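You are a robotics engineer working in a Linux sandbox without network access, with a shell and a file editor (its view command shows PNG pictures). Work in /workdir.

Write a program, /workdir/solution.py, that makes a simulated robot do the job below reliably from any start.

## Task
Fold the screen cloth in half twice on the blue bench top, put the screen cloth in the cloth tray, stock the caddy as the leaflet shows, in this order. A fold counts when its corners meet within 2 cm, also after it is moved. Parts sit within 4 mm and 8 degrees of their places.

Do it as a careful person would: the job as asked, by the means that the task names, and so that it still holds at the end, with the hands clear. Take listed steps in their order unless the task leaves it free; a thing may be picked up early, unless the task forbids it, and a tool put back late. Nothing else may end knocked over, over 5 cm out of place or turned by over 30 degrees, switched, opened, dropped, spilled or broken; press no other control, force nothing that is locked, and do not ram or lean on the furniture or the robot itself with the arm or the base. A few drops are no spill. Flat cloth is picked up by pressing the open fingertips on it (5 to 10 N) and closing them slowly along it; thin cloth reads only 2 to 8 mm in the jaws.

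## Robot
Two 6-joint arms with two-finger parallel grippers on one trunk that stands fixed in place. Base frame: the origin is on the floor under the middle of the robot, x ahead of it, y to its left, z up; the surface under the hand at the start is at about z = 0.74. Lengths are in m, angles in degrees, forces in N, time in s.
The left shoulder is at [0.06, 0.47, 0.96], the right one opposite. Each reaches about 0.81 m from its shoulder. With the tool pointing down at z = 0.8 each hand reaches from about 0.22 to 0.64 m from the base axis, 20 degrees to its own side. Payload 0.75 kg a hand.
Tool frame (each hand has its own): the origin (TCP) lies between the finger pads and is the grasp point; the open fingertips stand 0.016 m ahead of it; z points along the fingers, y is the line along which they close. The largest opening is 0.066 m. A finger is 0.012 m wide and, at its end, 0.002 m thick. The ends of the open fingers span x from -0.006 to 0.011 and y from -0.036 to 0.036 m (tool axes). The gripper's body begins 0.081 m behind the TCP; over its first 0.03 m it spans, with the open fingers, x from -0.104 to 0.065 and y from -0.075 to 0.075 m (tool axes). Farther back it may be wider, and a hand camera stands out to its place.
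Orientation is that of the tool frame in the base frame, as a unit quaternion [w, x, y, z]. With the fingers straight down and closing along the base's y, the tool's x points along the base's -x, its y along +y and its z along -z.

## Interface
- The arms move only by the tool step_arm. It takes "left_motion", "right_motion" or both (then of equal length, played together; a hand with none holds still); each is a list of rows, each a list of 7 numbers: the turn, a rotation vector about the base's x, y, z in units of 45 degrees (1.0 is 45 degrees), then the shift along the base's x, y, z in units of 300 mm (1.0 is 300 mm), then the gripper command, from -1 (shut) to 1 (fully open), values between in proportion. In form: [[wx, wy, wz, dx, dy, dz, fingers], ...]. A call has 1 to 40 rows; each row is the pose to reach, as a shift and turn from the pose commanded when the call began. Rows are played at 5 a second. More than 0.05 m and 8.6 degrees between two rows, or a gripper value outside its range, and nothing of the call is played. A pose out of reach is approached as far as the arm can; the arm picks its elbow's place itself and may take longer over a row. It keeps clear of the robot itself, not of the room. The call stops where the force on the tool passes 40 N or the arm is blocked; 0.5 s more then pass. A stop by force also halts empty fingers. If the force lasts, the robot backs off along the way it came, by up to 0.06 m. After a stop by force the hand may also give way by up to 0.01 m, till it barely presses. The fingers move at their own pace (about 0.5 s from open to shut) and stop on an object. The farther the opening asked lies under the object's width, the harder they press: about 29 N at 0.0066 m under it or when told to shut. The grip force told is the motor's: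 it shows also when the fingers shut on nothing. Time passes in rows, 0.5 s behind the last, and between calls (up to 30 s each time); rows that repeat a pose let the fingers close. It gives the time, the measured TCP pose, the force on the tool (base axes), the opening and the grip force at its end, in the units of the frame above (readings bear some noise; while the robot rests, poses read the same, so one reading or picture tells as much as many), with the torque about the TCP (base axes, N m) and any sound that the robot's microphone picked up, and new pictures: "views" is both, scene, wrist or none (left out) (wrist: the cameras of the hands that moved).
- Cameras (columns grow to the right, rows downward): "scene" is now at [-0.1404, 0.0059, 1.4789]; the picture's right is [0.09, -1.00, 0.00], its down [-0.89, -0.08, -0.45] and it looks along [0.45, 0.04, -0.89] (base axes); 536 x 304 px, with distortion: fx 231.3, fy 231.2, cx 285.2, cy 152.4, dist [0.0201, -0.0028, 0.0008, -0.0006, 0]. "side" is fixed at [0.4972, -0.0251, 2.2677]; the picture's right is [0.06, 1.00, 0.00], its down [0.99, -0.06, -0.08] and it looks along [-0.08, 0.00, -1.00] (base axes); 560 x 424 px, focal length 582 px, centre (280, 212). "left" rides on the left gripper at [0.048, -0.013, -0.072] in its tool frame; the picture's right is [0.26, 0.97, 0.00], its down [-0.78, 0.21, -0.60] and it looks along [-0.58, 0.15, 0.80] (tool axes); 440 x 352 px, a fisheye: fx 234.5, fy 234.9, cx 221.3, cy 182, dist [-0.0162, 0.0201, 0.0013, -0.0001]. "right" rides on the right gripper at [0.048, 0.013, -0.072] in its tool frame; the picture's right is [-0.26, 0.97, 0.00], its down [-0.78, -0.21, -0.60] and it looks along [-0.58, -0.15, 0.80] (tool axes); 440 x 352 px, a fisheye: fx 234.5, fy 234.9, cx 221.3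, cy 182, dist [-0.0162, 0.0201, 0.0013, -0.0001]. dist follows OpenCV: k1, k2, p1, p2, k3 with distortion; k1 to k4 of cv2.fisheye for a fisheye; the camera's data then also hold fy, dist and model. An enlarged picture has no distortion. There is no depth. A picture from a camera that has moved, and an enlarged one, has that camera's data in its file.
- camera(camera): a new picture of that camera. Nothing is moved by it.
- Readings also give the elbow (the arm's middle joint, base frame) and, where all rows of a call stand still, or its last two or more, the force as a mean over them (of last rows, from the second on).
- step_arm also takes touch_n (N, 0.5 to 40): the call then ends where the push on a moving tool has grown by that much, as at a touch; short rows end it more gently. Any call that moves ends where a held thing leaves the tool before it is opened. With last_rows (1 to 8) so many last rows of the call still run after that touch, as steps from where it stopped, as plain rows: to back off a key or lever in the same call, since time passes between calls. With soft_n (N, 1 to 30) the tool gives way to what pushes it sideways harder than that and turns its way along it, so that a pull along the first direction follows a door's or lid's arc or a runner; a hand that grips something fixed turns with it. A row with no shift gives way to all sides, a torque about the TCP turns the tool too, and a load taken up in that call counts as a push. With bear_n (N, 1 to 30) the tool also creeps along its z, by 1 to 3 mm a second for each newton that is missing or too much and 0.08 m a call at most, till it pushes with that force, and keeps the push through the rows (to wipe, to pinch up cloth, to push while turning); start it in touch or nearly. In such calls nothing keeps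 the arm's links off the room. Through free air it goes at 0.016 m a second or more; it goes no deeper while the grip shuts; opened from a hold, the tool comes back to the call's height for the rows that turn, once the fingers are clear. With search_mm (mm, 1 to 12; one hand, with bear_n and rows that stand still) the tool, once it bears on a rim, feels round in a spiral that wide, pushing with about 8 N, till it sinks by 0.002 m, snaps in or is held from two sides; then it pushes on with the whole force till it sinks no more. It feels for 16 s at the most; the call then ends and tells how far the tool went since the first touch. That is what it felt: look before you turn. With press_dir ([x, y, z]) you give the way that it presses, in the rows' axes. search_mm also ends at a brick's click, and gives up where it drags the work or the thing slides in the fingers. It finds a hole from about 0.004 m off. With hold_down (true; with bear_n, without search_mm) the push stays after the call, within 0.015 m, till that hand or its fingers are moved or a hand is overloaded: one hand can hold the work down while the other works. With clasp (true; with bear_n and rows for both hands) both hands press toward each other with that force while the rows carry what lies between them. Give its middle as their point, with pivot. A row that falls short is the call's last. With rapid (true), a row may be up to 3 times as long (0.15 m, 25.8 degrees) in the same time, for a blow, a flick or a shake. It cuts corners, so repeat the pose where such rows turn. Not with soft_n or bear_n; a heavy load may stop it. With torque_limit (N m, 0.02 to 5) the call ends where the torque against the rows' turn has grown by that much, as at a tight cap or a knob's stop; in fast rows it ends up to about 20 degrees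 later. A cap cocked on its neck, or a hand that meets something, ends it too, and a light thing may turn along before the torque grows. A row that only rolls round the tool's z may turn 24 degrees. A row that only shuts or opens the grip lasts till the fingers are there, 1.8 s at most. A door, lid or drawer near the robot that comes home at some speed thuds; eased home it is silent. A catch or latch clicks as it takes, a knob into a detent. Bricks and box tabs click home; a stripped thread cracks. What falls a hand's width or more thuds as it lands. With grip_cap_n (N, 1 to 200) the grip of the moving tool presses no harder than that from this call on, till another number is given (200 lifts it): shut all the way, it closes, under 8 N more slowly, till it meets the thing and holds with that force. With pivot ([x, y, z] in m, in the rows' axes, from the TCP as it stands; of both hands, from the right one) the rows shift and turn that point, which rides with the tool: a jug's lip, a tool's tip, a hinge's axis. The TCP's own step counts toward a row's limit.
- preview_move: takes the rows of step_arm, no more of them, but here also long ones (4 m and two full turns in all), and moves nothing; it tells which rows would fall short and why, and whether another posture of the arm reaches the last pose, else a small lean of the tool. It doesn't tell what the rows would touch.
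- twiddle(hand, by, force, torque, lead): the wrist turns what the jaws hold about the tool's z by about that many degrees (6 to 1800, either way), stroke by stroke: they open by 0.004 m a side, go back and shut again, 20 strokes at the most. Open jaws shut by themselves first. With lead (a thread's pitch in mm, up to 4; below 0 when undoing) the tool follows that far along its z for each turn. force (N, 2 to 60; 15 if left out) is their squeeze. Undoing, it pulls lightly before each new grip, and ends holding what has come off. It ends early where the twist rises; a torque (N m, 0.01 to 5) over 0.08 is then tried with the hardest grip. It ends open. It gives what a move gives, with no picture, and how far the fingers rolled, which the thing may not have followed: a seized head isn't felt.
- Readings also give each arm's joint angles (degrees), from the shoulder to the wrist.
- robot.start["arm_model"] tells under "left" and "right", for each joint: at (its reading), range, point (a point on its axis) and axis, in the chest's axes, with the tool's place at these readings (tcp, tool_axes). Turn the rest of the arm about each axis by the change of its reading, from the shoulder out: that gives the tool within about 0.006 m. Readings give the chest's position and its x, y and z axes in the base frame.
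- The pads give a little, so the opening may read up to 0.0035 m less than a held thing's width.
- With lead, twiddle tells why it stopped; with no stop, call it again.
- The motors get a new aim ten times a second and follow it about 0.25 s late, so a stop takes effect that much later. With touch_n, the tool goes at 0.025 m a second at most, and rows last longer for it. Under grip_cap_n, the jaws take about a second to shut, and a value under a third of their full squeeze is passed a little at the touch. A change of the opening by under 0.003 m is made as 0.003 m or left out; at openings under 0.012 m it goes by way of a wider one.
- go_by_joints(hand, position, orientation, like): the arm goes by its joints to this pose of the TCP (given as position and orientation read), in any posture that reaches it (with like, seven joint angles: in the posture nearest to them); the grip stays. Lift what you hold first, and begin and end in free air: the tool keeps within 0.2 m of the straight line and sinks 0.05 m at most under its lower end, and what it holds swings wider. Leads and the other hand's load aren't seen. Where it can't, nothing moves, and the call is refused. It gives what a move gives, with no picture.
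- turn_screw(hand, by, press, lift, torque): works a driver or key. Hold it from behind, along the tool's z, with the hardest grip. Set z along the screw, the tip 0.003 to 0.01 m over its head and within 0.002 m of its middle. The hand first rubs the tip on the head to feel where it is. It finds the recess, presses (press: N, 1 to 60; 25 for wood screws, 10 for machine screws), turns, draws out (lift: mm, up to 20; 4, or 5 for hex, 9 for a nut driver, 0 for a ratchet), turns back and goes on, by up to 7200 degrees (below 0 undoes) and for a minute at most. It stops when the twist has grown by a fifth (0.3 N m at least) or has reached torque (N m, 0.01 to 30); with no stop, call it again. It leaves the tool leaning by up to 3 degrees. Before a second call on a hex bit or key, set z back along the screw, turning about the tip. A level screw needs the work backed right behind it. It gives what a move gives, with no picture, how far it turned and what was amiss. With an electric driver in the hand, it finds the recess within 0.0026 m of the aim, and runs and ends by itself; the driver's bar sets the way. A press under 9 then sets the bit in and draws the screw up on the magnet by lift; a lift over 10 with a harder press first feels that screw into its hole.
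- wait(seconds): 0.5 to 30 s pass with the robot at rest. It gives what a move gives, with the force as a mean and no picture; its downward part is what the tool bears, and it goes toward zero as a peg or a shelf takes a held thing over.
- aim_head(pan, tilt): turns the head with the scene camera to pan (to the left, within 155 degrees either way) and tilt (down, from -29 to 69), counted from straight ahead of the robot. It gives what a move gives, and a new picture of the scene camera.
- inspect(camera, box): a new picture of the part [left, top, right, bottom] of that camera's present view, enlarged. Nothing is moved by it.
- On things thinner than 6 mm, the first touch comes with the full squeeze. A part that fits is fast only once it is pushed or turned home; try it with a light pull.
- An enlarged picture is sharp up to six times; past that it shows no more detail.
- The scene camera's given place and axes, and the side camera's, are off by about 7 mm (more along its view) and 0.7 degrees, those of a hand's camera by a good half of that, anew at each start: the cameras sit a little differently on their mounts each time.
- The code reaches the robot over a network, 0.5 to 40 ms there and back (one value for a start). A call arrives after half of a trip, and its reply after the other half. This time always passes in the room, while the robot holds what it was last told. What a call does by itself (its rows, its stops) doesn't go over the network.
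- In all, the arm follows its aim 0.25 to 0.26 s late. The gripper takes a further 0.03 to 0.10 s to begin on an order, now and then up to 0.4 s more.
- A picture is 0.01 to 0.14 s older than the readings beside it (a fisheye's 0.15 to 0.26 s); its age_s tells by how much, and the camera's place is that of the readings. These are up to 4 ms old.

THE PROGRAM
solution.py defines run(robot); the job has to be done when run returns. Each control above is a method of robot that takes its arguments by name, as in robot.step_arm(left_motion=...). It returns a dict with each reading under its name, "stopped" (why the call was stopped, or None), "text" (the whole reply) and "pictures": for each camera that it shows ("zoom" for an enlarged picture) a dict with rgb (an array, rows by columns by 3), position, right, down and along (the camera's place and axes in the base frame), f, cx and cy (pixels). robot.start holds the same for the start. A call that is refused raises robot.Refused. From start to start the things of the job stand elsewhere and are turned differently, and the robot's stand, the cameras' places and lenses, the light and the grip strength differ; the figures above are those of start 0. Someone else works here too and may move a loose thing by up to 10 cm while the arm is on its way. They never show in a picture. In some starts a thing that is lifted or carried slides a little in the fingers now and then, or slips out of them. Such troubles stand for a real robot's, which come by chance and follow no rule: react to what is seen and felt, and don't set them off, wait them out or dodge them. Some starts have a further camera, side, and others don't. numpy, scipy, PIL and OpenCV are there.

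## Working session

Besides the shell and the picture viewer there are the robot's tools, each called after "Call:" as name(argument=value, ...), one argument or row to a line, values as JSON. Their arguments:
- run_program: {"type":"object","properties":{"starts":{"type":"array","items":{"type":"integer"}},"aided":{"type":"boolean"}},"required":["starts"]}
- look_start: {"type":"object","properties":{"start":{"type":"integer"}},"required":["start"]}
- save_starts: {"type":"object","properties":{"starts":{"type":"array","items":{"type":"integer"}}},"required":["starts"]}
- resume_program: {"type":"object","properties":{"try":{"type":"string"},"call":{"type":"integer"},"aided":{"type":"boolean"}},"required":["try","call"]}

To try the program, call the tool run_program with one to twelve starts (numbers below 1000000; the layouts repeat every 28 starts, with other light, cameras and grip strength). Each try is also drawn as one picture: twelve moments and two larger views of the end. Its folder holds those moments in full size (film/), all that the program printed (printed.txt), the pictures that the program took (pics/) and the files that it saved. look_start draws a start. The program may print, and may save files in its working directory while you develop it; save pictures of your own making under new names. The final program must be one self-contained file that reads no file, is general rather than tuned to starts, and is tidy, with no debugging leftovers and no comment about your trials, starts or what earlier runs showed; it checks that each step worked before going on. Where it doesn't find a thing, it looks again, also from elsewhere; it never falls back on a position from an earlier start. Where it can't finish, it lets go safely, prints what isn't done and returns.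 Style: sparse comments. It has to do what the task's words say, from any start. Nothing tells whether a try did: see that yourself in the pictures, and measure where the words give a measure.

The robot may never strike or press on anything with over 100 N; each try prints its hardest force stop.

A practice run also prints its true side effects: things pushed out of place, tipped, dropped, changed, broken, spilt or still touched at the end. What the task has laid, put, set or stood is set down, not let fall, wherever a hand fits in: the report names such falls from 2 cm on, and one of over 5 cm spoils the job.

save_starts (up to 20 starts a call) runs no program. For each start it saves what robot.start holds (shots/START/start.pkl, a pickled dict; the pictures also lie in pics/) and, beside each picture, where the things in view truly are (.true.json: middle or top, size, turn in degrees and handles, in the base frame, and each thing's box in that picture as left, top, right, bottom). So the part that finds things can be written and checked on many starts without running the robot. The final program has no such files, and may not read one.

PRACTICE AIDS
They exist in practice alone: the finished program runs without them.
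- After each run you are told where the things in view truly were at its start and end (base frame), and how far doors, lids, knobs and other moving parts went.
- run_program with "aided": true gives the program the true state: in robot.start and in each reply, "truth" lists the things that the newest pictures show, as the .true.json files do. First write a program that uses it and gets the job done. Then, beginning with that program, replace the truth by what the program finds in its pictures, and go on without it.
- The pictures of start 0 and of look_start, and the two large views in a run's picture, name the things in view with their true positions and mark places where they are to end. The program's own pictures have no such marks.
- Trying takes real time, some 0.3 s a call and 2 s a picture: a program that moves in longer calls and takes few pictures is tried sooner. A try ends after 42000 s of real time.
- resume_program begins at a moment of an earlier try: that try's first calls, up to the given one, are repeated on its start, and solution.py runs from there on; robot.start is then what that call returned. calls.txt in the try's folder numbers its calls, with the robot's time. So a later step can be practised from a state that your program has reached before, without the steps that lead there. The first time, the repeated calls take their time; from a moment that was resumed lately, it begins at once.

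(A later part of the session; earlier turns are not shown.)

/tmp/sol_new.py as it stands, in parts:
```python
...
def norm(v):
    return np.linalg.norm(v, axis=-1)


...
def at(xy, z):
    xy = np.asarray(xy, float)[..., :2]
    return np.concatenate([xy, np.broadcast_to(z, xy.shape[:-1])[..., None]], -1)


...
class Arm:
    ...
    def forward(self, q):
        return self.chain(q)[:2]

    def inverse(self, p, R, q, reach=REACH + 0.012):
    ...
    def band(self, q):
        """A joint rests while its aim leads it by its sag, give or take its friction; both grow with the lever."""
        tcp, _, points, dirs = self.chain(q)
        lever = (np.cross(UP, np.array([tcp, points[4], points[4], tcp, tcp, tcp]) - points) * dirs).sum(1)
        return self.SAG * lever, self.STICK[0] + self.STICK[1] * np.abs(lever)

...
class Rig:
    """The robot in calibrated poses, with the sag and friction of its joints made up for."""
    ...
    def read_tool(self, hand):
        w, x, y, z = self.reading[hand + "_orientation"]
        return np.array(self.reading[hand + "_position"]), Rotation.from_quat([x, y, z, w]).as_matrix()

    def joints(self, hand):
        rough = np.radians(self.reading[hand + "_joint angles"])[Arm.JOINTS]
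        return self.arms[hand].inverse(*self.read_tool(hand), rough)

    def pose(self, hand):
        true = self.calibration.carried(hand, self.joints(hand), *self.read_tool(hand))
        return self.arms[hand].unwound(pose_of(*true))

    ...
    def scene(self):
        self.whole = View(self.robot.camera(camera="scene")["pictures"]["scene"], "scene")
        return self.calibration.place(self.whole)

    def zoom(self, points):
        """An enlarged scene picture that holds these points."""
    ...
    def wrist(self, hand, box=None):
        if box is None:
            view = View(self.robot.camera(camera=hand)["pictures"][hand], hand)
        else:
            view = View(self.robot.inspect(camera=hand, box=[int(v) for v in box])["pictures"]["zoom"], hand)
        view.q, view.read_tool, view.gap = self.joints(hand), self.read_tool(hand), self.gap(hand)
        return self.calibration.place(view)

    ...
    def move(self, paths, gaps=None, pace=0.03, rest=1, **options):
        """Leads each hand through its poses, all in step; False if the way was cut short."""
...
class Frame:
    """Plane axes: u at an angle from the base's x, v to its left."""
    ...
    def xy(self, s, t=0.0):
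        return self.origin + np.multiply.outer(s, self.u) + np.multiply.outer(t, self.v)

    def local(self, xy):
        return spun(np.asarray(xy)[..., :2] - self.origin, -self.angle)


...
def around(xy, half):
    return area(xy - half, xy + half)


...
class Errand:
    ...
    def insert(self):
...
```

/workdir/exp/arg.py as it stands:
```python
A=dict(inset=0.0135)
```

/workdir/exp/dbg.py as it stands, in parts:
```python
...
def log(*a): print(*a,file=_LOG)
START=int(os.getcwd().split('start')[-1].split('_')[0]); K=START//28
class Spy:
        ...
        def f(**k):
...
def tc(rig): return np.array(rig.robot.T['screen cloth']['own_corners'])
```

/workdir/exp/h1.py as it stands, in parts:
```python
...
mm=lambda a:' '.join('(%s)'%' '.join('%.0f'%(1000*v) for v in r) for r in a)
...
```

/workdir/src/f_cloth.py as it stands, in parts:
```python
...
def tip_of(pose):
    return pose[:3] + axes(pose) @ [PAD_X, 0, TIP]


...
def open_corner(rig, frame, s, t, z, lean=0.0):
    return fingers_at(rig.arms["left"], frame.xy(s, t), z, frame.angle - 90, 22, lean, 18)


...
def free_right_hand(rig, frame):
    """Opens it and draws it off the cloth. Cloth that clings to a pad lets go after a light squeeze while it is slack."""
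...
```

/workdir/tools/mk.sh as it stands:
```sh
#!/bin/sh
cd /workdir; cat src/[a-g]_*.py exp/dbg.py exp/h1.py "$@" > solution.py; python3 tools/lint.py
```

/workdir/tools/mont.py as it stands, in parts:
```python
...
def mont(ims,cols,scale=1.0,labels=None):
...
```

View /tmp/z.png

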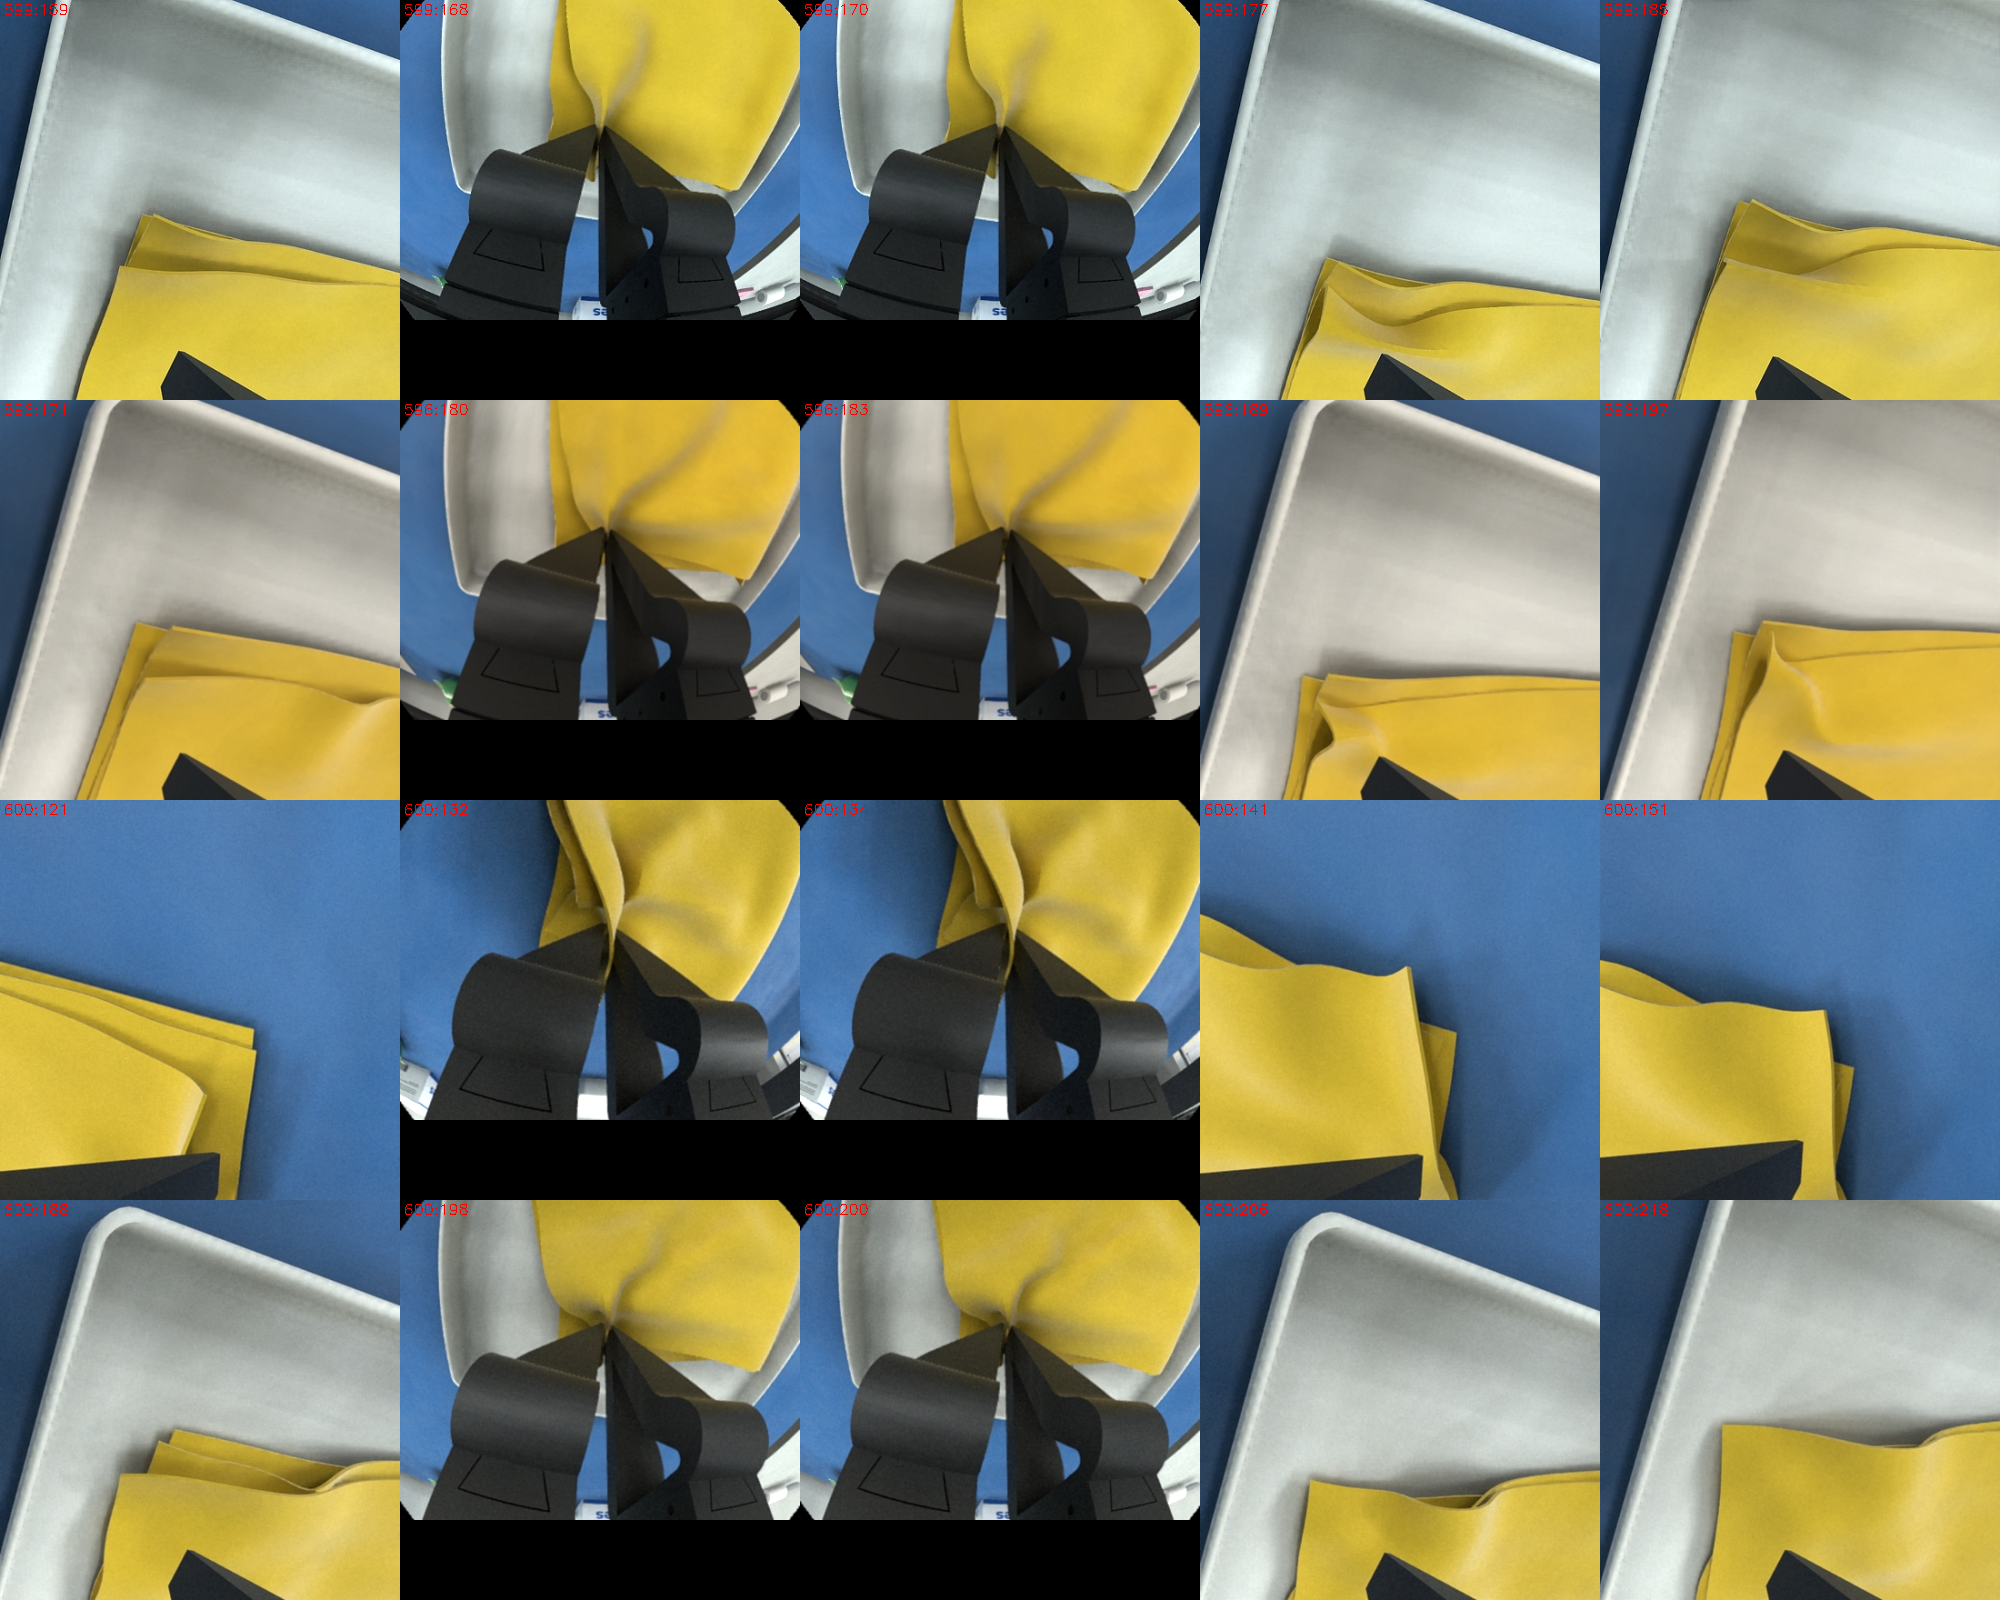

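```bash
cd /workdir && cat exp/dbg.py exp/h1.py | cut -c1-220; cat exp/e69.py | cut -c1-220; cat exp/e87.py; cat tools/arg.sh
```

```text
import os,time,pickle
np.set_printoptions(precision=4,suppress=True,linewidth=200)
_LOG=open('log.txt','w',buffering=1)
def log(*a): print(*a,file=_LOG)
START=int(os.getcwd().split('start')[-1].split('_')[0]); K=START//28
class Spy:
    def __init__(s,rb): s.rb=rb; s.start=rb.start; s.Refused=rb.Refused; s.T={t['name']:t for t in rb.start.get('truth',[])}; s.T0=dict(s.T); s.n=0
    def __getattr__(s,n):
        def f(**k):
            r=getattr(s.rb,n)(**k); s.n+=1
            for t in r.get('truth',[]) or []:
                o=s.T.get(t['name']); key='centre' if 'centre' in t else 'top'
                if o and key in t and t['name']!='screen cloth' and abs(o[key][2]-t[key][2])<0.002 and abs(t[key][2]-s.T0.get(t['name'],o)[key][2])<0.002 and np.hypot(*(np.array(o[key])-t[key])[:2])>0.008: log('MOVED cal
                if o and t['name']=='screen cloth' and min(o['lies_open'],t['lies_open'])>0.95 and np.hypot(*(np.array(o[key])-t[key])[:2])>0.008: log('MOVED call',s.n,t['name'],o[key],t[key])
                s.T[t['name']]=t
            if r.get('stopped'): log('STOP call',s.n,r['stopped'])
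            elif n=='step_arm' and any(w in r['text'] for w in('short','reach','could not','limit')): log('SHORT call',s.n,[l[max(0,max(l.find(w) for w in('short','reach','limit'))-100):][:200] for l in r['text'].split('
            return r
        return f
def st(rig,tag,*hs):
    for h in hs or HANDS: log(tag,'#',rig.robot.n,h,rig.pose(h).round(3),'gap',rig.gap(h),'F',rig.reading[h+'_force'],rig.reading[h+'_grip_force'])
def tc(rig): return np.array(rig.robot.T['screen cloth']['own_corners'])

RIG=[None]; KEEP={}; NK=[0]
def keep(tag,v,**k):
    cv2.imwrite('s_%s.png'%tag,v.rgb[...,::-1].astype(np.uint8)); d=dict(v.__dict__); d['rgb']=v.rgb.astype(np.uint8); d['likeness']={}
    pickle.dump(dict(view=d,truth=dict(RIG[0].robot.T),**k),open('k_%s.pkl'%tag,'wb'))
_w=Rig.wrist; _z=Rig.zoom
def _wr(self,h,box=None):
    v=_w(self,h,box); keep('%03d%s'%(self.robot.n,h[0]),v); return v
def _zo(self,p):
    v=_z(self,p); keep('%03dz'%self.robot.n,v); return v
Rig.wrist=_wr; Rig.zoom=_zo
mm=lambda a:' '.join('(%s)'%' '.join('%.0f'%(1000*v) for v in r) for r in a)
SC=[None]
def world(rig):
    """truth -> calibrated frame, by the spread cloth"""
    v,T=SC[0]; C=corners_in(rig,v); C=np.array([C[norm(C-t).argmin()] for t in T]); ang,sh=rigid_fit(T,C)
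    return lambda xy: spun(np.array(xy)[...,:2],ang)+sh
_sc=see_cloth
def see_cloth(rig):
    v=_sc(rig)
    if rig.robot.T['screen cloth']['lies_open']>0.95 or SC[0] is None: SC[0]=v,tc(rig)[:,:2]
    return v
def fmt(a): return ' '.join('%.1f'%x if isinstance(x,float) else str(np.round(x,1)) if isinstance(x,np.ndarray) else str(x) for x in a)
def true_off(rig,p):
    t=rig.robot.T[p.name]; C=rig.robot.T['cleaning caddy']; return 'true %s z%.0f t%d'%(((t['centre'][:2]-spun(p.hole,C['yaw'])-C['centre'][:2])*1000).round(1),(t['foot_top_z'][0]-CADDY_TOP)*1000,t['tilt'])
def note(tag,*a):
    rig=RIG[0]; T=rig.robot.T; n='#%d'%rig.robot.n
    if tag=='tray': t=a[0].tray; log('N tray',n,t and ((t.origin-world(rig)(T['cloth tray inside']['top']))*1000).round(),a[0].edge)
    elif tag=='parts':
        to=world(rig); log('N parts',n,'caddy %.2f'%a[1],((a[0].caddy[:2]-to(T['cleaning caddy']['centre']))*1000).round(),' '.join('%.2f/%.0f'%(e,1000*norm(xy[:2]-to(T[p.name]['centre']))) for p,(xy,e) in a[2].items()))
    elif tag=='cloth':
        f=a[0]; rig.zoom(around(f.xy(0.0),0.2)); t=T['screen cloth']; Q=tc(rig)[[3,0,1,2]]; L=np.c_[f.local(world(rig)(Q)),Q[:,2]-0.741]
        ex=[(np.array([np.nan if y is None else y for y in x])*1000) if isinstance(x,(list,np.ndarray)) else x for x in a[2:]]
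        if a[1] in('f1','take','far'): txt=mm([L[1]-L[0],L[2]-L[3]])+' c3,c2 '+mm(L[[0,3],:2])
        else: txt=mm(L[1:]-L[0])+' max %.0f top %.0f c3 '%(1000*norm(Q[:,None]-Q).max(),t['top_z']*1000-740)+mm(L[:1])
        log('C',a[1],n,txt,fmt(ex))
    elif tag=='hang':
        f=a[0]; rig.zoom(around(f.xy(0.0),0.2)); Q=tc(rig)[[3,0,1,2]]; log('N hang',n,mm(np.c_[f.local(world(rig)(Q)),Q[:,2]-0.741]))
    elif tag=='save': save(*a)
    elif tag=='look': rig.wrist(a[0])
    elif tag=='FAILED': log('FAILED',n,*a)
    elif a and isinstance(a[0],Part): log('P',tag,n,fmt([('%.2f'%x if isinstance(x,float) else x) for x in a[1:]]),true_off(rig,a[0]) if tag in('over','left','trouble','slid','held') else '')
    else: log('N',tag,n,fmt(a))
_run=run
BN=[None]; _bi=Bench.__init__
def _binit(self,rig): _bi(self,rig); BN[0]=self
Bench.__init__=_binit
_ri=Rig.__init__
def _init(self,robot): _ri(self,robot); RIG[0]=self
Rig.__init__=_init
def run(robot):
    _run(Spy(robot)); rig=RIG[0]; rig.aim_head(0,50); rig.zoom(area((0.2,-0.6),(0.7,0.6))); T=rig.robot.T; Q=tc(rig); tr=T['cloth tray inside']['top']
    log('R cloth max %.0f xy %.0f off %s'%(1000*norm(Q[:,None]-Q).max(),1000*norm((Q[:,None]-Q)[...,:2]).max(),mm([np.array(T['screen cloth']['centre'])-tr])),'| parts',*['ok' if norm(T[p.name]['centre'][:2]-spun(p.hole,
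def plain(o):
    if isinstance(o,Part): return ('Part',o.name)
    if isinstance(o,(View,Frame,Arm)): return (type(o).__name__,{k:({} if k=='likeness' else v) for k,v in o.__dict__.items()})
    return ('raw',o)
def unplain(o):
    if o[0]=='Part': return [p for p in PARTS if p.name==o[1]][0]
    if o[0]=='raw': return o[1]
    x=globals()[o[0]].__new__(globals()[o[0]]); x.__dict__.update(o[1]); return x
def save(tag,b,*more):
    rig=RIG[0]; b=b or BN[0]; rig.grip({'left':rig.arms['left'].order}); log('SAVE',tag,rig.robot.n)
    pickle.dump(dict(x=rig.calibration.x,arms={h:plain(a) for h,a in rig.arms.items()},whole=plain(rig.whole),head=rig.head,reading={k:v for k,v in rig.reading.items() if k!='pictures'},T=rig.robot.T,sc=(plain(SC[0][0]),
      parts={p.name:f for p,f in b.parts.items()},seated=[p.name for p in b.seated],caddy=b.caddy,tray=plain(b.tray),edge=b.edge,more=[plain(m) for m in more]),open('state_%s.pkl'%tag,'wb'))
def restore(robot,tag):
    import glob
    d=pickle.load(open(sorted(glob.glob('/workdir/runs/%s_start%d/state_%s.pkl'%(globals().get('FROM','*'),START,tag)))[0],'rb')); rig=RIG[0]=Rig.__new__(Rig); rig.robot=Spy(robot); rig.robot.T=d['T']
    rig.arms={h:unplain(a) for h,a in d['arms'].items()}; rig.calibration=Calibration(rig.arms); rig.calibration.x=d['x']; rig.calibration.solve(0); rig.whole=unplain(d['whole']); rig.head=d['head']; rig.reading=d['readi
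    b=Bench(rig); P={p.name:p for p in PARTS}; b.parts={P[n]:f for n,f in d['parts'].items()}; b.seated=[P[n] for n in d['seated']]; b.caddy=d['caddy']; b.tray=unplain(d['tray']); b.edge=d['edge']
    return rig,b,*[unplain(m) for m in d['more']]
FROM={551:'292',549:'292',480:'291',537:'291',506:'291',524:'291',546:'292',548:'292',553:'292',513:'291',525:'291'}.get(START,'279')
def run(robot):
    global INSET
    A.update(A.get('by',{}).get(int(os.getcwd().split('/')[-1][:3]),{})); log({k:v for k,v in A.items() if k!='by'})
    INSET=A.get('inset',INSET)
    rig,bench,frame,corner=restore(robot,'strip')
    note("cloth", frame, "f1", 0.0)
    raise_end(rig,frame,corner)
#!/bin/sh
cd /workdir; f=$1; shift; echo "TAKE=HEIGHTS=LEAN=0; ARGS=dict($*)" > exp/arg.py; tools/mk.sh exp/$f.py exp/arg.pycat: exp/e69.py: No such file or directory
```

```bash
cd /workdir && cat src/b_rig.py
```

```text
class Arm:
    JOINTS = [0, 1, 3, 4, 5, 6]
    REACH = 0.592
    SAG = np.radians([0, -3.0, -1.27, -2.0, -0.95, 0])
    STICK = np.radians([[0.18, 0.33, 0.21, 0.16, 0.23, 0.21], [0, 1.82, 0.84, 0, 0, 0]])

    def __init__(self, start, hand):
        model, chest = start["arm_model"][hand], np.array(start["chest position"])
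        self.home = np.radians(model["at"])[self.JOINTS]
        self.range = np.radians(model["range"])[self.JOINTS] + [0.025, -0.025]
        self.points = np.array(model["point"])[self.JOINTS] + chest
        self.dirs = unit(np.array(model["axis"])[self.JOINTS])
        self.tcp = np.array(model["tcp"]) + chest
        self.tool = Rotation.from_matrix(np.array(model["tool_axes"]).T).as_matrix()
        self.shoulder = self.points[1].copy()
        self.hand_length = norm(self.tcp - self.points[4])
        self.aim, self.doubt = None, 0.0
        self.order = float(np.clip(start[hand + "_finger_gap"], 0, FULL_GAP))

    def chain(self, q):
        R, t, points, dirs = np.eye(3), np.zeros(3), [], []
        for point, axis, angle in zip(self.points, self.dirs, q - self.home):
            points.append(R @ point + t)
            dirs.append(R @ axis)
            Q = turn(dirs[-1] * angle)
            R, t = Q @ R, Q @ (t - points[-1]) + points[-1]
        return R @ self.tcp + t, R @ self.tool, np.array(points), np.array(dirs)

    def forward(self, q):
        return self.chain(q)[:2]

    def inverse(self, p, R, q, reach=REACH + 0.012):
        wrist = p - R[:, 2] * self.hand_length - self.points[1]
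        p = p - unit(wrist) * max(0.0, norm(wrist) - reach)
        for _ in range(40):
            here, now, points, dirs = self.chain(q)
            miss = np.r_[p - here, turn_of(R @ now.T)]
            if np.abs(miss).max() < 2e-5:
                break
            J = np.c_[np.cross(dirs, here - points), dirs].T
            step = np.linalg.solve(J.T @ J + 1e-6 * np.eye(6), J.T @ miss)
            q = q + step / max(1.0, np.abs(step).max() / 0.3)
        return q

    def band(self, q):
        """A joint rests while its aim leads it by its sag, give or take its friction; both grow with the lever."""
        tcp, _, points, dirs = self.chain(q)
        lever = (np.cross(UP, np.array([tcp, points[4], points[4], tcp, tcp, tcp]) - points) * dirs).sum(1)
        return self.SAG * lever, self.STICK[0] + self.STICK[1] * np.abs(lever)

    def aimed(self, q):
        return self.inverse(*self.aim, q)

    def guess_aim(self, q, sagged):
        self.aim, self.doubt = self.forward(q + sagged * self.band(q)[0]), 4.0

    def learn_aim(self, q, expected):
        """Corrects the reckoned aim by how far the joints are from where they should have come to rest."""
        limit = np.radians(0.4 + self.doubt)
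        gain = self.doubt / (self.doubt + 1)
        self.aim = self.forward(self.aimed(q) + gain * np.clip(q - expected, -limit, limit))
        self.doubt = gain + 0.03

    def stretch(self, pose):
        return norm(pose[:3] - axes(pose)[:, 2] * self.hand_length - self.shoulder)

    def outward(self, xy):
        return bearing(np.asarray(xy)[..., :2] - self.shoulder[:2])

    def unwound(self, pose):
        """The same pose, its heading counted the way that the wrist can roll to it."""
        pose = np.array(pose, float)
        out = self.outward(pose)
        pose[3] = out + wrap(pose[3] - out)
        return pose


class Calibration:
    """Errors of the scene camera, the joints and the hand cameras, fitted to all that was seen."""
    SPAN = {"scene": slice(0, 6), "left": slice(6, 21), "right": slice(21, 36)}
    HAND_SPREAD = np.r_[[0.005] * 3, np.radians([0.4] * 3 + [1.5, 1, 1, 3, 3, 2]), [0.008] * 3]
    SPREAD = np.r_[[0.009] * 3, np.radians([0.7] * 3), HAND_SPREAD, HAND_SPREAD]

    def __init__(self, arms):
        self.arms, self.x, self.terms = arms, np.zeros(36), []

    def joint_error(self, hand, x=None):
        x = (self.x if x is None else x)[self.SPAN[hand]]
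        arm = self.arms[hand]
        return x[6:12], x[12:] + arm.tcp - arm.forward(arm.home + x[6:12])[0]

    def carried(self, hand, q, p, R, x=None):
        """Where something truly is that the readings at joints q put at p, R."""
        offset, shift = self.joint_error(hand, x)
        (a, A), (b, B) = self.arms[hand].forward(q), self.arms[hand].forward(q + offset)
        return B @ A.T @ (p - a) + b + shift, B @ A.T @ R

    def mounted(self, view, x):
        (p, R), error = view.given, x[self.SPAN[view.owner]]
        return p + R @ error[:3], R @ turn(error[3:6])

    def camera(self, view, x):
        p, R = self.mounted(view, x)
        return (p, R) if view.owner == "scene" else self.carried(view.owner, view.q, p, R, x)

    def place(self, view):
        view.p, view.R = self.camera(view, self.x)
        if view.owner != "scene":
            view.tool = self.carried(view.owner, view.q, *view.read_tool)
        return view

    def add_tips(self, view, tips, pixels):
        p, R = view.read_tool
        points, rays = p + tips @ R.T, view.rays(pixels)

        def miss(x):
            c, C = self.mounted(view, x)
            return np.cross(unit((points - c) @ C), rays)[:, :2].ravel() / 0.004
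        self.terms.append(((view.owner,), miss))

    def add_shared(self, view, pixels, scene, scene_pixels, z, spread, across=None):
        """Points on a level that both views show; with across, only that direction is known."""
        rays, scene_rays = view.rays(pixels), scene.rays(scene_pixels)

        def miss(x):
            d = meet_level(*self.camera(view, x), rays, z) - meet_level(*self.camera(scene, x), scene_rays, z)
            return (d.ravel() if across is None else (d * across).sum(1)) / spread
        self.terms.append(((view.owner, "scene"), miss))

    def solve(self, rounds=4):
        for _ in range(rounds):
            H, g = np.eye(36), self.x / self.SPREAD
            for owners, miss in self.terms:
                r = miss(self.x)
                J = np.zeros((len(r), 36))
                for i in np.concatenate([np.arange(36)[self.SPAN[o]] for o in owners]):
                    x = self.x.copy()
                    x[i] += 1e-3 * self.SPREAD[i]
                    J[:, i] = (miss(x) - r) / 1e-3
                w = 1 / (1 + (r / 1.5) ** 2)
                H, g = H + J.T @ (J * w[:, None]), g + J.T @ (r * w)
            self.x = self.x - np.linalg.solve(H, g) * self.SPREAD
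        for hand, arm in self.arms.items():
            arm.shoulder = arm.points[1] + self.joint_error(hand)[1]


class Rig:
    """The robot in calibrated poses, with the sag and friction of its joints made up for."""

    def __init__(self, robot):
        self.robot, self.reading = robot, dict(robot.start)
        self.arms = {hand: Arm(robot.start, hand) for hand in HANDS}
        self.calibration = Calibration(self.arms)
        self.whole, self.head = View(robot.start["pictures"]["scene"], "scene"), None
        for hand, arm in self.arms.items():
            arm.guess_aim(self.joints(hand), 0.8)

    def take(self, reply):
        self.reading.update(reply)
        return reply

    def read_tool(self, hand):
        w, x, y, z = self.reading[hand + "_orientation"]
        return np.array(self.reading[hand + "_position"]), Rotation.from_quat([x, y, z, w]).as_matrix()

    def joints(self, hand):
        rough = np.radians(self.reading[hand + "_joint angles"])[Arm.JOINTS]
        return self.arms[hand].inverse(*self.read_tool(hand), rough)

    def pose(self, hand):
        true = self.calibration.carried(hand, self.joints(hand), *self.read_tool(hand))
        return self.arms[hand].unwound(pose_of(*true))

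    def gap(self, hand):
        return self.reading[hand + "_finger_gap"]

    def aim_head(self, pan, tilt):
        if self.head != (pan, tilt):
            self.head = pan, tilt
            self.whole = View(self.take(self.robot.aim_head(pan=pan, tilt=tilt))["pictures"]["scene"], "scene")

    def scene(self):
        self.whole = View(self.robot.camera(camera="scene")["pictures"]["scene"], "scene")
        return self.calibration.place(self.whole)

    def zoom(self, points):
        """An enlarged scene picture that holds these points."""
        pixels = self.calibration.place(self.whole).pixel(np.reshape(points, (-1, 3)))
        size = self.whole.size
        half = size / 2 * np.clip(((np.ptp(pixels, axis=0) + 6) / size).max(), 1 / 6, 1)
        middle = np.clip((pixels.min(0) + pixels.max(0)) / 2, half, size - half)
        box = [int(v) for v in np.r_[middle - half, middle + half]]
        return self.calibration.place(View(self.robot.inspect(camera="scene", box=box)["pictures"]["zoom"], "scene"))

    def wrist(self, hand, box=None):
        if box is None:
            view = View(self.robot.camera(camera=hand)["pictures"][hand], hand)
        else:
            view = View(self.robot.inspect(camera=hand, box=[int(v) for v in box])["pictures"]["zoom"], hand)
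        view.q, view.read_tool, view.gap = self.joints(hand), self.read_tool(hand), self.gap(hand)
        return self.calibration.place(view)

    def send(self, steps, **options):
        """Plays rows of turn (radians), shift and opening, keeping track of the aims; False if they were cut short."""
        motions = {hand + "_motion": np.c_[rows[:, :3] / (np.pi / 4), rows[:, 3:6] / 0.3,
                                           np.clip(2 * rows[:, 6] / FULL_GAP - 1, -1, 1)].tolist() for hand, rows in steps.items()}
        reply = self.take(self.robot.step_arm(**motions, **options))
        short = "approached as far as" in reply["text"]
        for hand, arm in self.arms.items():
            if hand in steps:
                last = steps[hand][-1]
                arm.aim, arm.order = (arm.aim[0] + last[3:6], turn(last[:3]) @ arm.aim[1]), last[6]
            if reply["stopped"] or short and hand in steps:
                arm.guess_aim(self.joints(hand), 0 if reply["stopped"] else 1)
        return not (reply["stopped"] or short)

    def move(self, paths, gaps=None, pace=0.03, rest=1, **options):
        """Leads each hand through its poses, all in step; False if the way was cut short."""
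        paths = {h: np.array([self.pose(h)] + [self.arms[h].unwound(p) for p in np.reshape(path, (-1, 6))])
                 for h, path in paths.items()}
        spans = np.max([[norm(np.diff(p[:, :3], axis=0)), norm(np.diff(p[:, 3:], axis=0)) * 0.005] for p in paths.values()], axis=0)
        counts = (np.maximum(spans[0] / pace, spans[1] / 0.0275)).astype(int) + 1
        marks = np.concatenate([k + np.linspace(0, 1, n + 1)[1:] for k, n in enumerate(counts)])
        ease = [0.45, 0.13] if spans[:, -1].max() / counts[-1] > 0.009 else []
        marks = np.r_[marks[:-1], marks[-1] - np.array(ease + [0] * (rest + 1)) / counts[-1]]
        for hand, gap in (gaps or {}).items():
            self.arms[hand].order = gap
        for part in np.array_split(marks, (len(marks) + 39) // 40):
            steps, expected = {}, {}
            for hand, path in paths.items():
                poses = np.array([np.interp(part, np.arange(len(path)), column) for column in path.T]).T
                steps[hand], expected[hand] = self.rows(hand, poses)
            if not self.send(steps, **options):
                return False
        for hand, q in expected.items():
            self.arms[hand].learn_aim(self.joints(hand), q)
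        return True

    def rows(self, hand, poses):
        """Rows that bring the hand to these poses, and the joint angles that they should end in."""
        arm, q, rows = self.arms[hand], self.joints(hand), []
        offset, shift = self.calibration.joint_error(hand)
        sag, friction = arm.band(q)
        lead, expected, step = arm.aimed(q) - q - sag, q, np.zeros(6)
        for pose in poses:
            q_next = np.clip(arm.inverse(pose[:3] - shift, axes(pose), q + offset, Arm.REACH + 0.003) - offset, *arm.range.T)
            sag, friction = arm.band(q_next)
            lead, q = np.clip(lead + 30 * (q_next - q), -friction, friction), q_next
            expected = np.clip(expected, q + lead - friction, q + lead + friction)
            p, R = arm.forward(q + sag + lead)
            change = np.r_[turn_of(R @ arm.aim[1].T @ turn(step[:3]).T), p - arm.aim[0] - step[3:]]
            change /= max(1.0, norm(change[:3]) / np.radians(8.4), norm(change[3:]) / 0.049)
            step = np.r_[turn_of(turn(change[:3]) @ turn(step[:3])), step[3:] + change[3:]]
            rows.append([*step, arm.order])
        return np.array(rows), expected

    def push(self, steps, **options):
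        """Plain rows of turn (degrees), shift and opening, which keep whatever the hand bears on."""
        return self.send({hand: np.reshape(rows, (-1, 7)) * np.r_[[np.pi / 180] * 3, [1] * 4] for hand, rows in steps.items()}, **options)

    def press(self, goals, force):
        """Lowers hands that are on their way down till they bear on what lies under them; True if all do.

        The push comes from the shoulder alone, so that the fingers do not creep.
        """
        free = {hand: np.clip(self.reading[hand + "_force"][2], 2, 7) for hand in goals}
        for _ in range(12):
            steps = {}
            for hand, goal in goals.items():
                pose, load = self.pose(hand), self.reading[hand + "_force"][2] - free[hand]
                if load < force - 1.5:
                    fall, lever = np.clip(pose[2] - goal[2], 0, 0.006) * (load < 2), pose[:3] - self.arms[hand].shoulder
                    swing = np.cross(UP, lever) / (lever[:2] @ lever[:2]) * min((force - load) / STIFFNESS * 0.8, 0.006 - fall)
                    level = np.clip(np.degrees(turn_of(axes(goal) @ axes(pose).T)) * [0.5, 0.5, 0], -0.5, 0.5)
                    steps[hand] = [*level + np.degrees(swing), *np.cross(swing, lever) - fall * UP, self.arms[hand].order]
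            if not steps or not self.push(steps):
                return not steps
        return False

    def grip(self, gaps, rows=1, rest=0, **options):
        steps = {hand: np.r_[np.linspace(self.arms[hand].order, gap, rows + 1)[1:], [gap] * rest] for hand, gap in gaps.items()}
        return self.send({hand: np.c_[np.zeros((len(step), 6)), step] for hand, step in steps.items()}, **options)
```

```bash
cd /workdir && cat > tools/held.py <<'EOF'
"""call number at which the flap is held over the far end"""
import sys,glob,re
for r in sys.argv[1:]:
  for d in sorted(glob.glob(f'/workdir/runs/{r}*')):
    s=''.join(l.split()[3][0] for l in open(d+'/calls.txt'))
    m=[m for m in re.finditer(r'cscs{5,7}c',s) if m.start()>60]
    print(d.split('/')[-1],[(x.start()+5,x.end()) for x in m[:1]],end='; ')
EOF
python3 tools/held.py 301 299 273_start511 298; sed -n 1,60p src/d_bench.py; cat exp/arg.py
```

```text
301_start589 [(75, 79)]; 301_start590 [(75, 79)]; 301_start591 [(74, 78)]; 301_start592 [(104, 108)]; 301_start593 [(108, 112)]; 301_start594 [(109, 113)]; 301_start595 [(73, 77)]; 301_start596 [(89, 93)]; 301_start597 [(73, 77)]; 301_start598 [(77, 81)]; 301_start599 [(77, 81)]; 301_start600 [(75, 79)]; 299_start577 [(94, 98)]; 299_start578 [(95, 99)]; 299_start579 [(73, 77)]; 299_start580 [(73, 77)]; 299_start581 [(117, 121)]; 299_start582 [(105, 109)]; 299_start583 [(92, 96)]; 299_start584 [(74, 78)]; 299_start585 []; 299_start586 [(74, 78)]; 299_start587 [(73, 77)]; 299_start588 [(93, 97)]; 273_start511 [(77, 81)]; 298_start565 [(96, 100)]; 298_start566 [(92, 96)]; 298_start567 [(75, 79)]; 298_start568 [(94, 98)]; 298_start569 [(73, 77)]; 298_start570 [(82, 86)]; 298_start571 [(78, 82)]; 298_start572 [(78, 82)]; 298_start573 [(77, 81)]; 298_start574 [(93, 97)];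 298_start575 [(78, 82)]; 298_start576 [(74, 78)]; 

PARK = {"left": np.array([0.35, 0.52, 1.04, 0, 0, 0]), "right": np.array([0.32, -0.6, 1.04, 0, 0, 0])}
LOOKOUTS = np.array([[0.27, -0.3, 1.0, 0, -5, 0], [0.33, -0.52, 1.0, 60, 0, 0], [0.36, -0.1, 1.0, -70, 0, 0]])
RIGHT_SIDE = np.array([[0.17, -0.66], [0.74, 0.14]])
LEFT_SIDE = np.array([[0.17, 0.05], [0.72, 0.74]])
TRAY_SIDE, TRAY_TOP = 0.22, BENCH + 0.025


class Frame:
    """Plane axes: u at an angle from the base's x, v to its left."""

    def __init__(self, origin, angle):
        self.origin, self.angle = np.array(origin[:2], float), angle
        self.u = toward(angle)
        self.v = left_of(self.u)

    def xy(self, s, t=0.0):
        return self.origin + np.multiply.outer(s, self.u) + np.multiply.outer(t, self.v)

    def local(self, xy):
        return spun(np.asarray(xy)[..., :2] - self.origin, -self.angle)


def between(a, b, share):
    return Frame(a.origin + (b.origin - a.origin) * share, a.angle + (b.angle - a.angle) * share)


def area(low, high, z=BENCH):
    return block([*low, z], [*high, z], 9)


def around(xy, half):
    return area(xy - half, xy + half)


def go(rig, paths, gaps=None, **options):
    if not rig.move(paths, gaps, **options):
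        raise Failed("an arm was held up on its way")


def park(rig, *hands):
    paths = {}
    for hand in hands:
        pose = rig.pose(hand)
        paths[hand] = [raised(pose, max(0, BENCH + 0.21 - pose[2])), PARK[hand]]
    go(rig, paths, pace=0.04)


def find_tray(view, step=0.002):
    pale = sum(likeness(view, shade) for shade in ("white", "grey")) + yellow(view.rgb)
    plan, _ = plan_view(pale.astype(np.float32), view, *LEFT_SIDE, TRAY_TOP - 0.008, step)
    for outline in cv2.findContours(grown(grown(plan > 0.3, 2), -2).astype(np.uint8), cv2.RETR_EXTERNAL, cv2.CHAIN_APPROX_SIMPLE)[0]:
        middle, sides, angle = cv2.minAreaRect(outline)
        if (np.abs(np.array(sides) * step - TRAY_SIDE - 0.012) < 0.022).all() and cv2.contourArea(outline) > 0.88 * np.prod(sides):
            return Frame(LEFT_SIDE[0] + np.array(middle[::-1]) * step, (45 - angle) % 90 - 45)
    return None


def find_edge(view):
A=dict(inset=0.0135)
```

```bash
cd /workdir && cat > /tmp/hems.py <<'EOF'
import sys,glob,re,os,cv2,numpy as np
sys.path.insert(0,'tools'); from mont import mont
ims=[];lab=[]
for d in sorted(glob.glob('runs/298_*')+glob.glob('runs/299_*')+glob.glob('runs/301_*')+glob.glob('runs/273_start511')+glob.glob('runs/283_*')):
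    F=sorted(glob.glob(d+'/pics/*.png')); k=[os.path.basename(f)[4] for f in F]
    s=''.join(k); m=[m for m in re.finditer('lllr',s) if int(os.path.basename(F[m.start()])[:3])>60]
    if not m: continue
    i=cv2.imread(F[m[0].end()-1])[0:190,100:400].astype(np.float32); i=np.clip(i*230/np.percentile(i[...,2],90),0,255).astype(np.uint8)
    ims.append(i); lab.append(d[-3:])
cv2.imwrite('/tmp/z.png',mont(ims,7,1.0,lab))
EOF
python3 /tmp/hems.py
```

```text
(no output)
```

View /tmp/z.png

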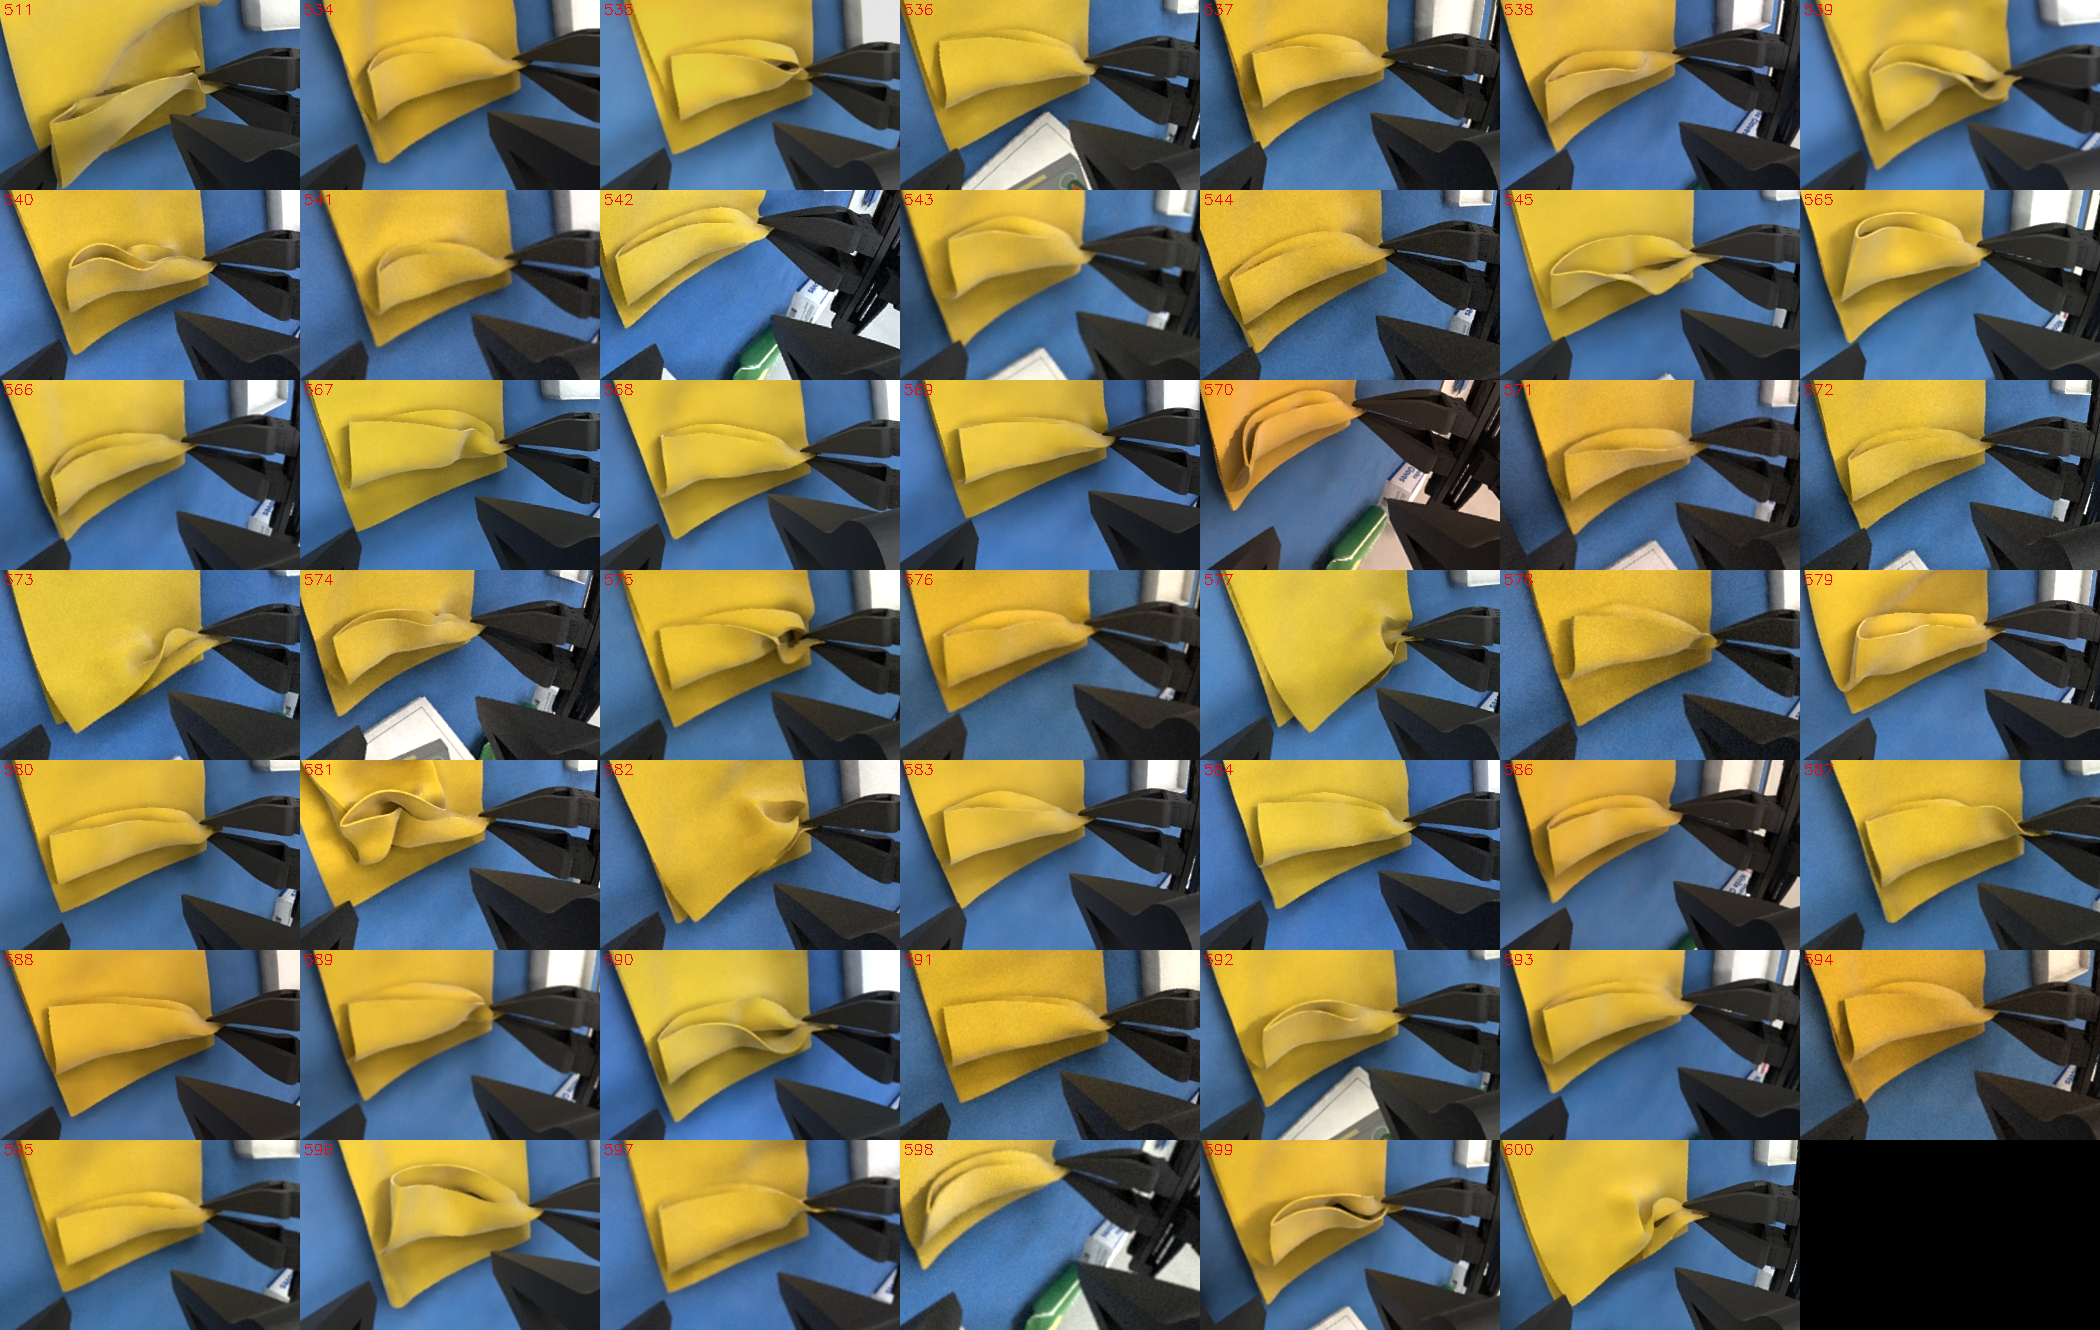

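```bash
cd /workdir && cat > exp/e88.py <<'EOF'
def relative(robot,zl=0.012,zr=0.015):
    rig=Rig(Spy(robot)); rig.whole=None; rig.scene()
    L0,R0=rig.pose('left'),rig.pose('right')
    pts=around(tip_of(L0)[:2]-[0.03,0.06],0.11)
    rig.zoom(pts); Q=tc(rig)[[3,0,1,2]]
    frame=Frame(Q[0],A.get('ang',{}).get(START,0.0))
    for h,arm in rig.arms.items():
        q=rig.joints(h); p,R=rig.read_tool(h); sag,fr=arm.band(q)
        qp=arm.inverse(p-at(frame.u*0.015,-0.019),R,q); arm.aim=arm.forward(q+sag+np.clip(30*(q-qp),-fr,fr)); arm.doubt=0.3; arm.order=0.0
    tl,tr=frame.local(tip_of(L0)),frame.local(tip_of(R0))
    globals()['open_corner']=lambda rig,f,s,t,z,lean=0:L0+[*(f.xy(s,t)-f.xy(*tl)),z-zl,0,0,0]
    globals()['closed_corner']=lambda rig,f,s,t,z:R0+[*(f.xy(s,t)-f.xy(*tr)),z-zr,0,0,0]
    def see(tag,pic=True):
        rig.zoom(pts); Q=tc(rig)[[3,0,1,2]]; L=np.c_[frame.local(Q),Q[:,2]]
        if pic: rig.wrist('left')
        log('C',tag,'#%d'%rig.robot.n,mm(L[1:]-L[0]),'max %.0f'%(1000*norm(Q[:,None]-Q).max()),'c3',mm(L[:1,:2]),'hand',mm([[*(frame.local(tip_of(rig.pose('left')))-tl),rig.pose('left')[2]-L0[2]+zl]]),'gap %.1f'%(1000*rig.gap('left')))
    return rig,frame,see,tl,tr
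def run(robot):
    A.update(A.get('by',{}).get(int(os.getcwd().split('/')[-1][:3]),{})); log({k:v for k,v in A.items() if k!='by'})
    rig,frame,see,(s,t),tr=relative(robot)
    see('held',False)
    free_right_hand(rig,frame)
    see('free')
    for ahead,z,pace,gap in A['way']:
        rig.move({"left": open_corner(rig, frame, s + ahead, t, z)}, {"left": gap}, pace=pace, grip_cap_n=200)
        see('s')
EOF
echo "A=dict(way=[(0.005,0.012,0.004,0.03),(0.015,0.012,0.004,0.03),(0.025,0.012,0.006,0.03),(0.035,0.012,0.006,0.03),(0.039,0.055,0.015,0.03)])" > exp/arg.py; tools/mk.sh exp/e88.py exp/arg.py
```

```text
(no output)
```

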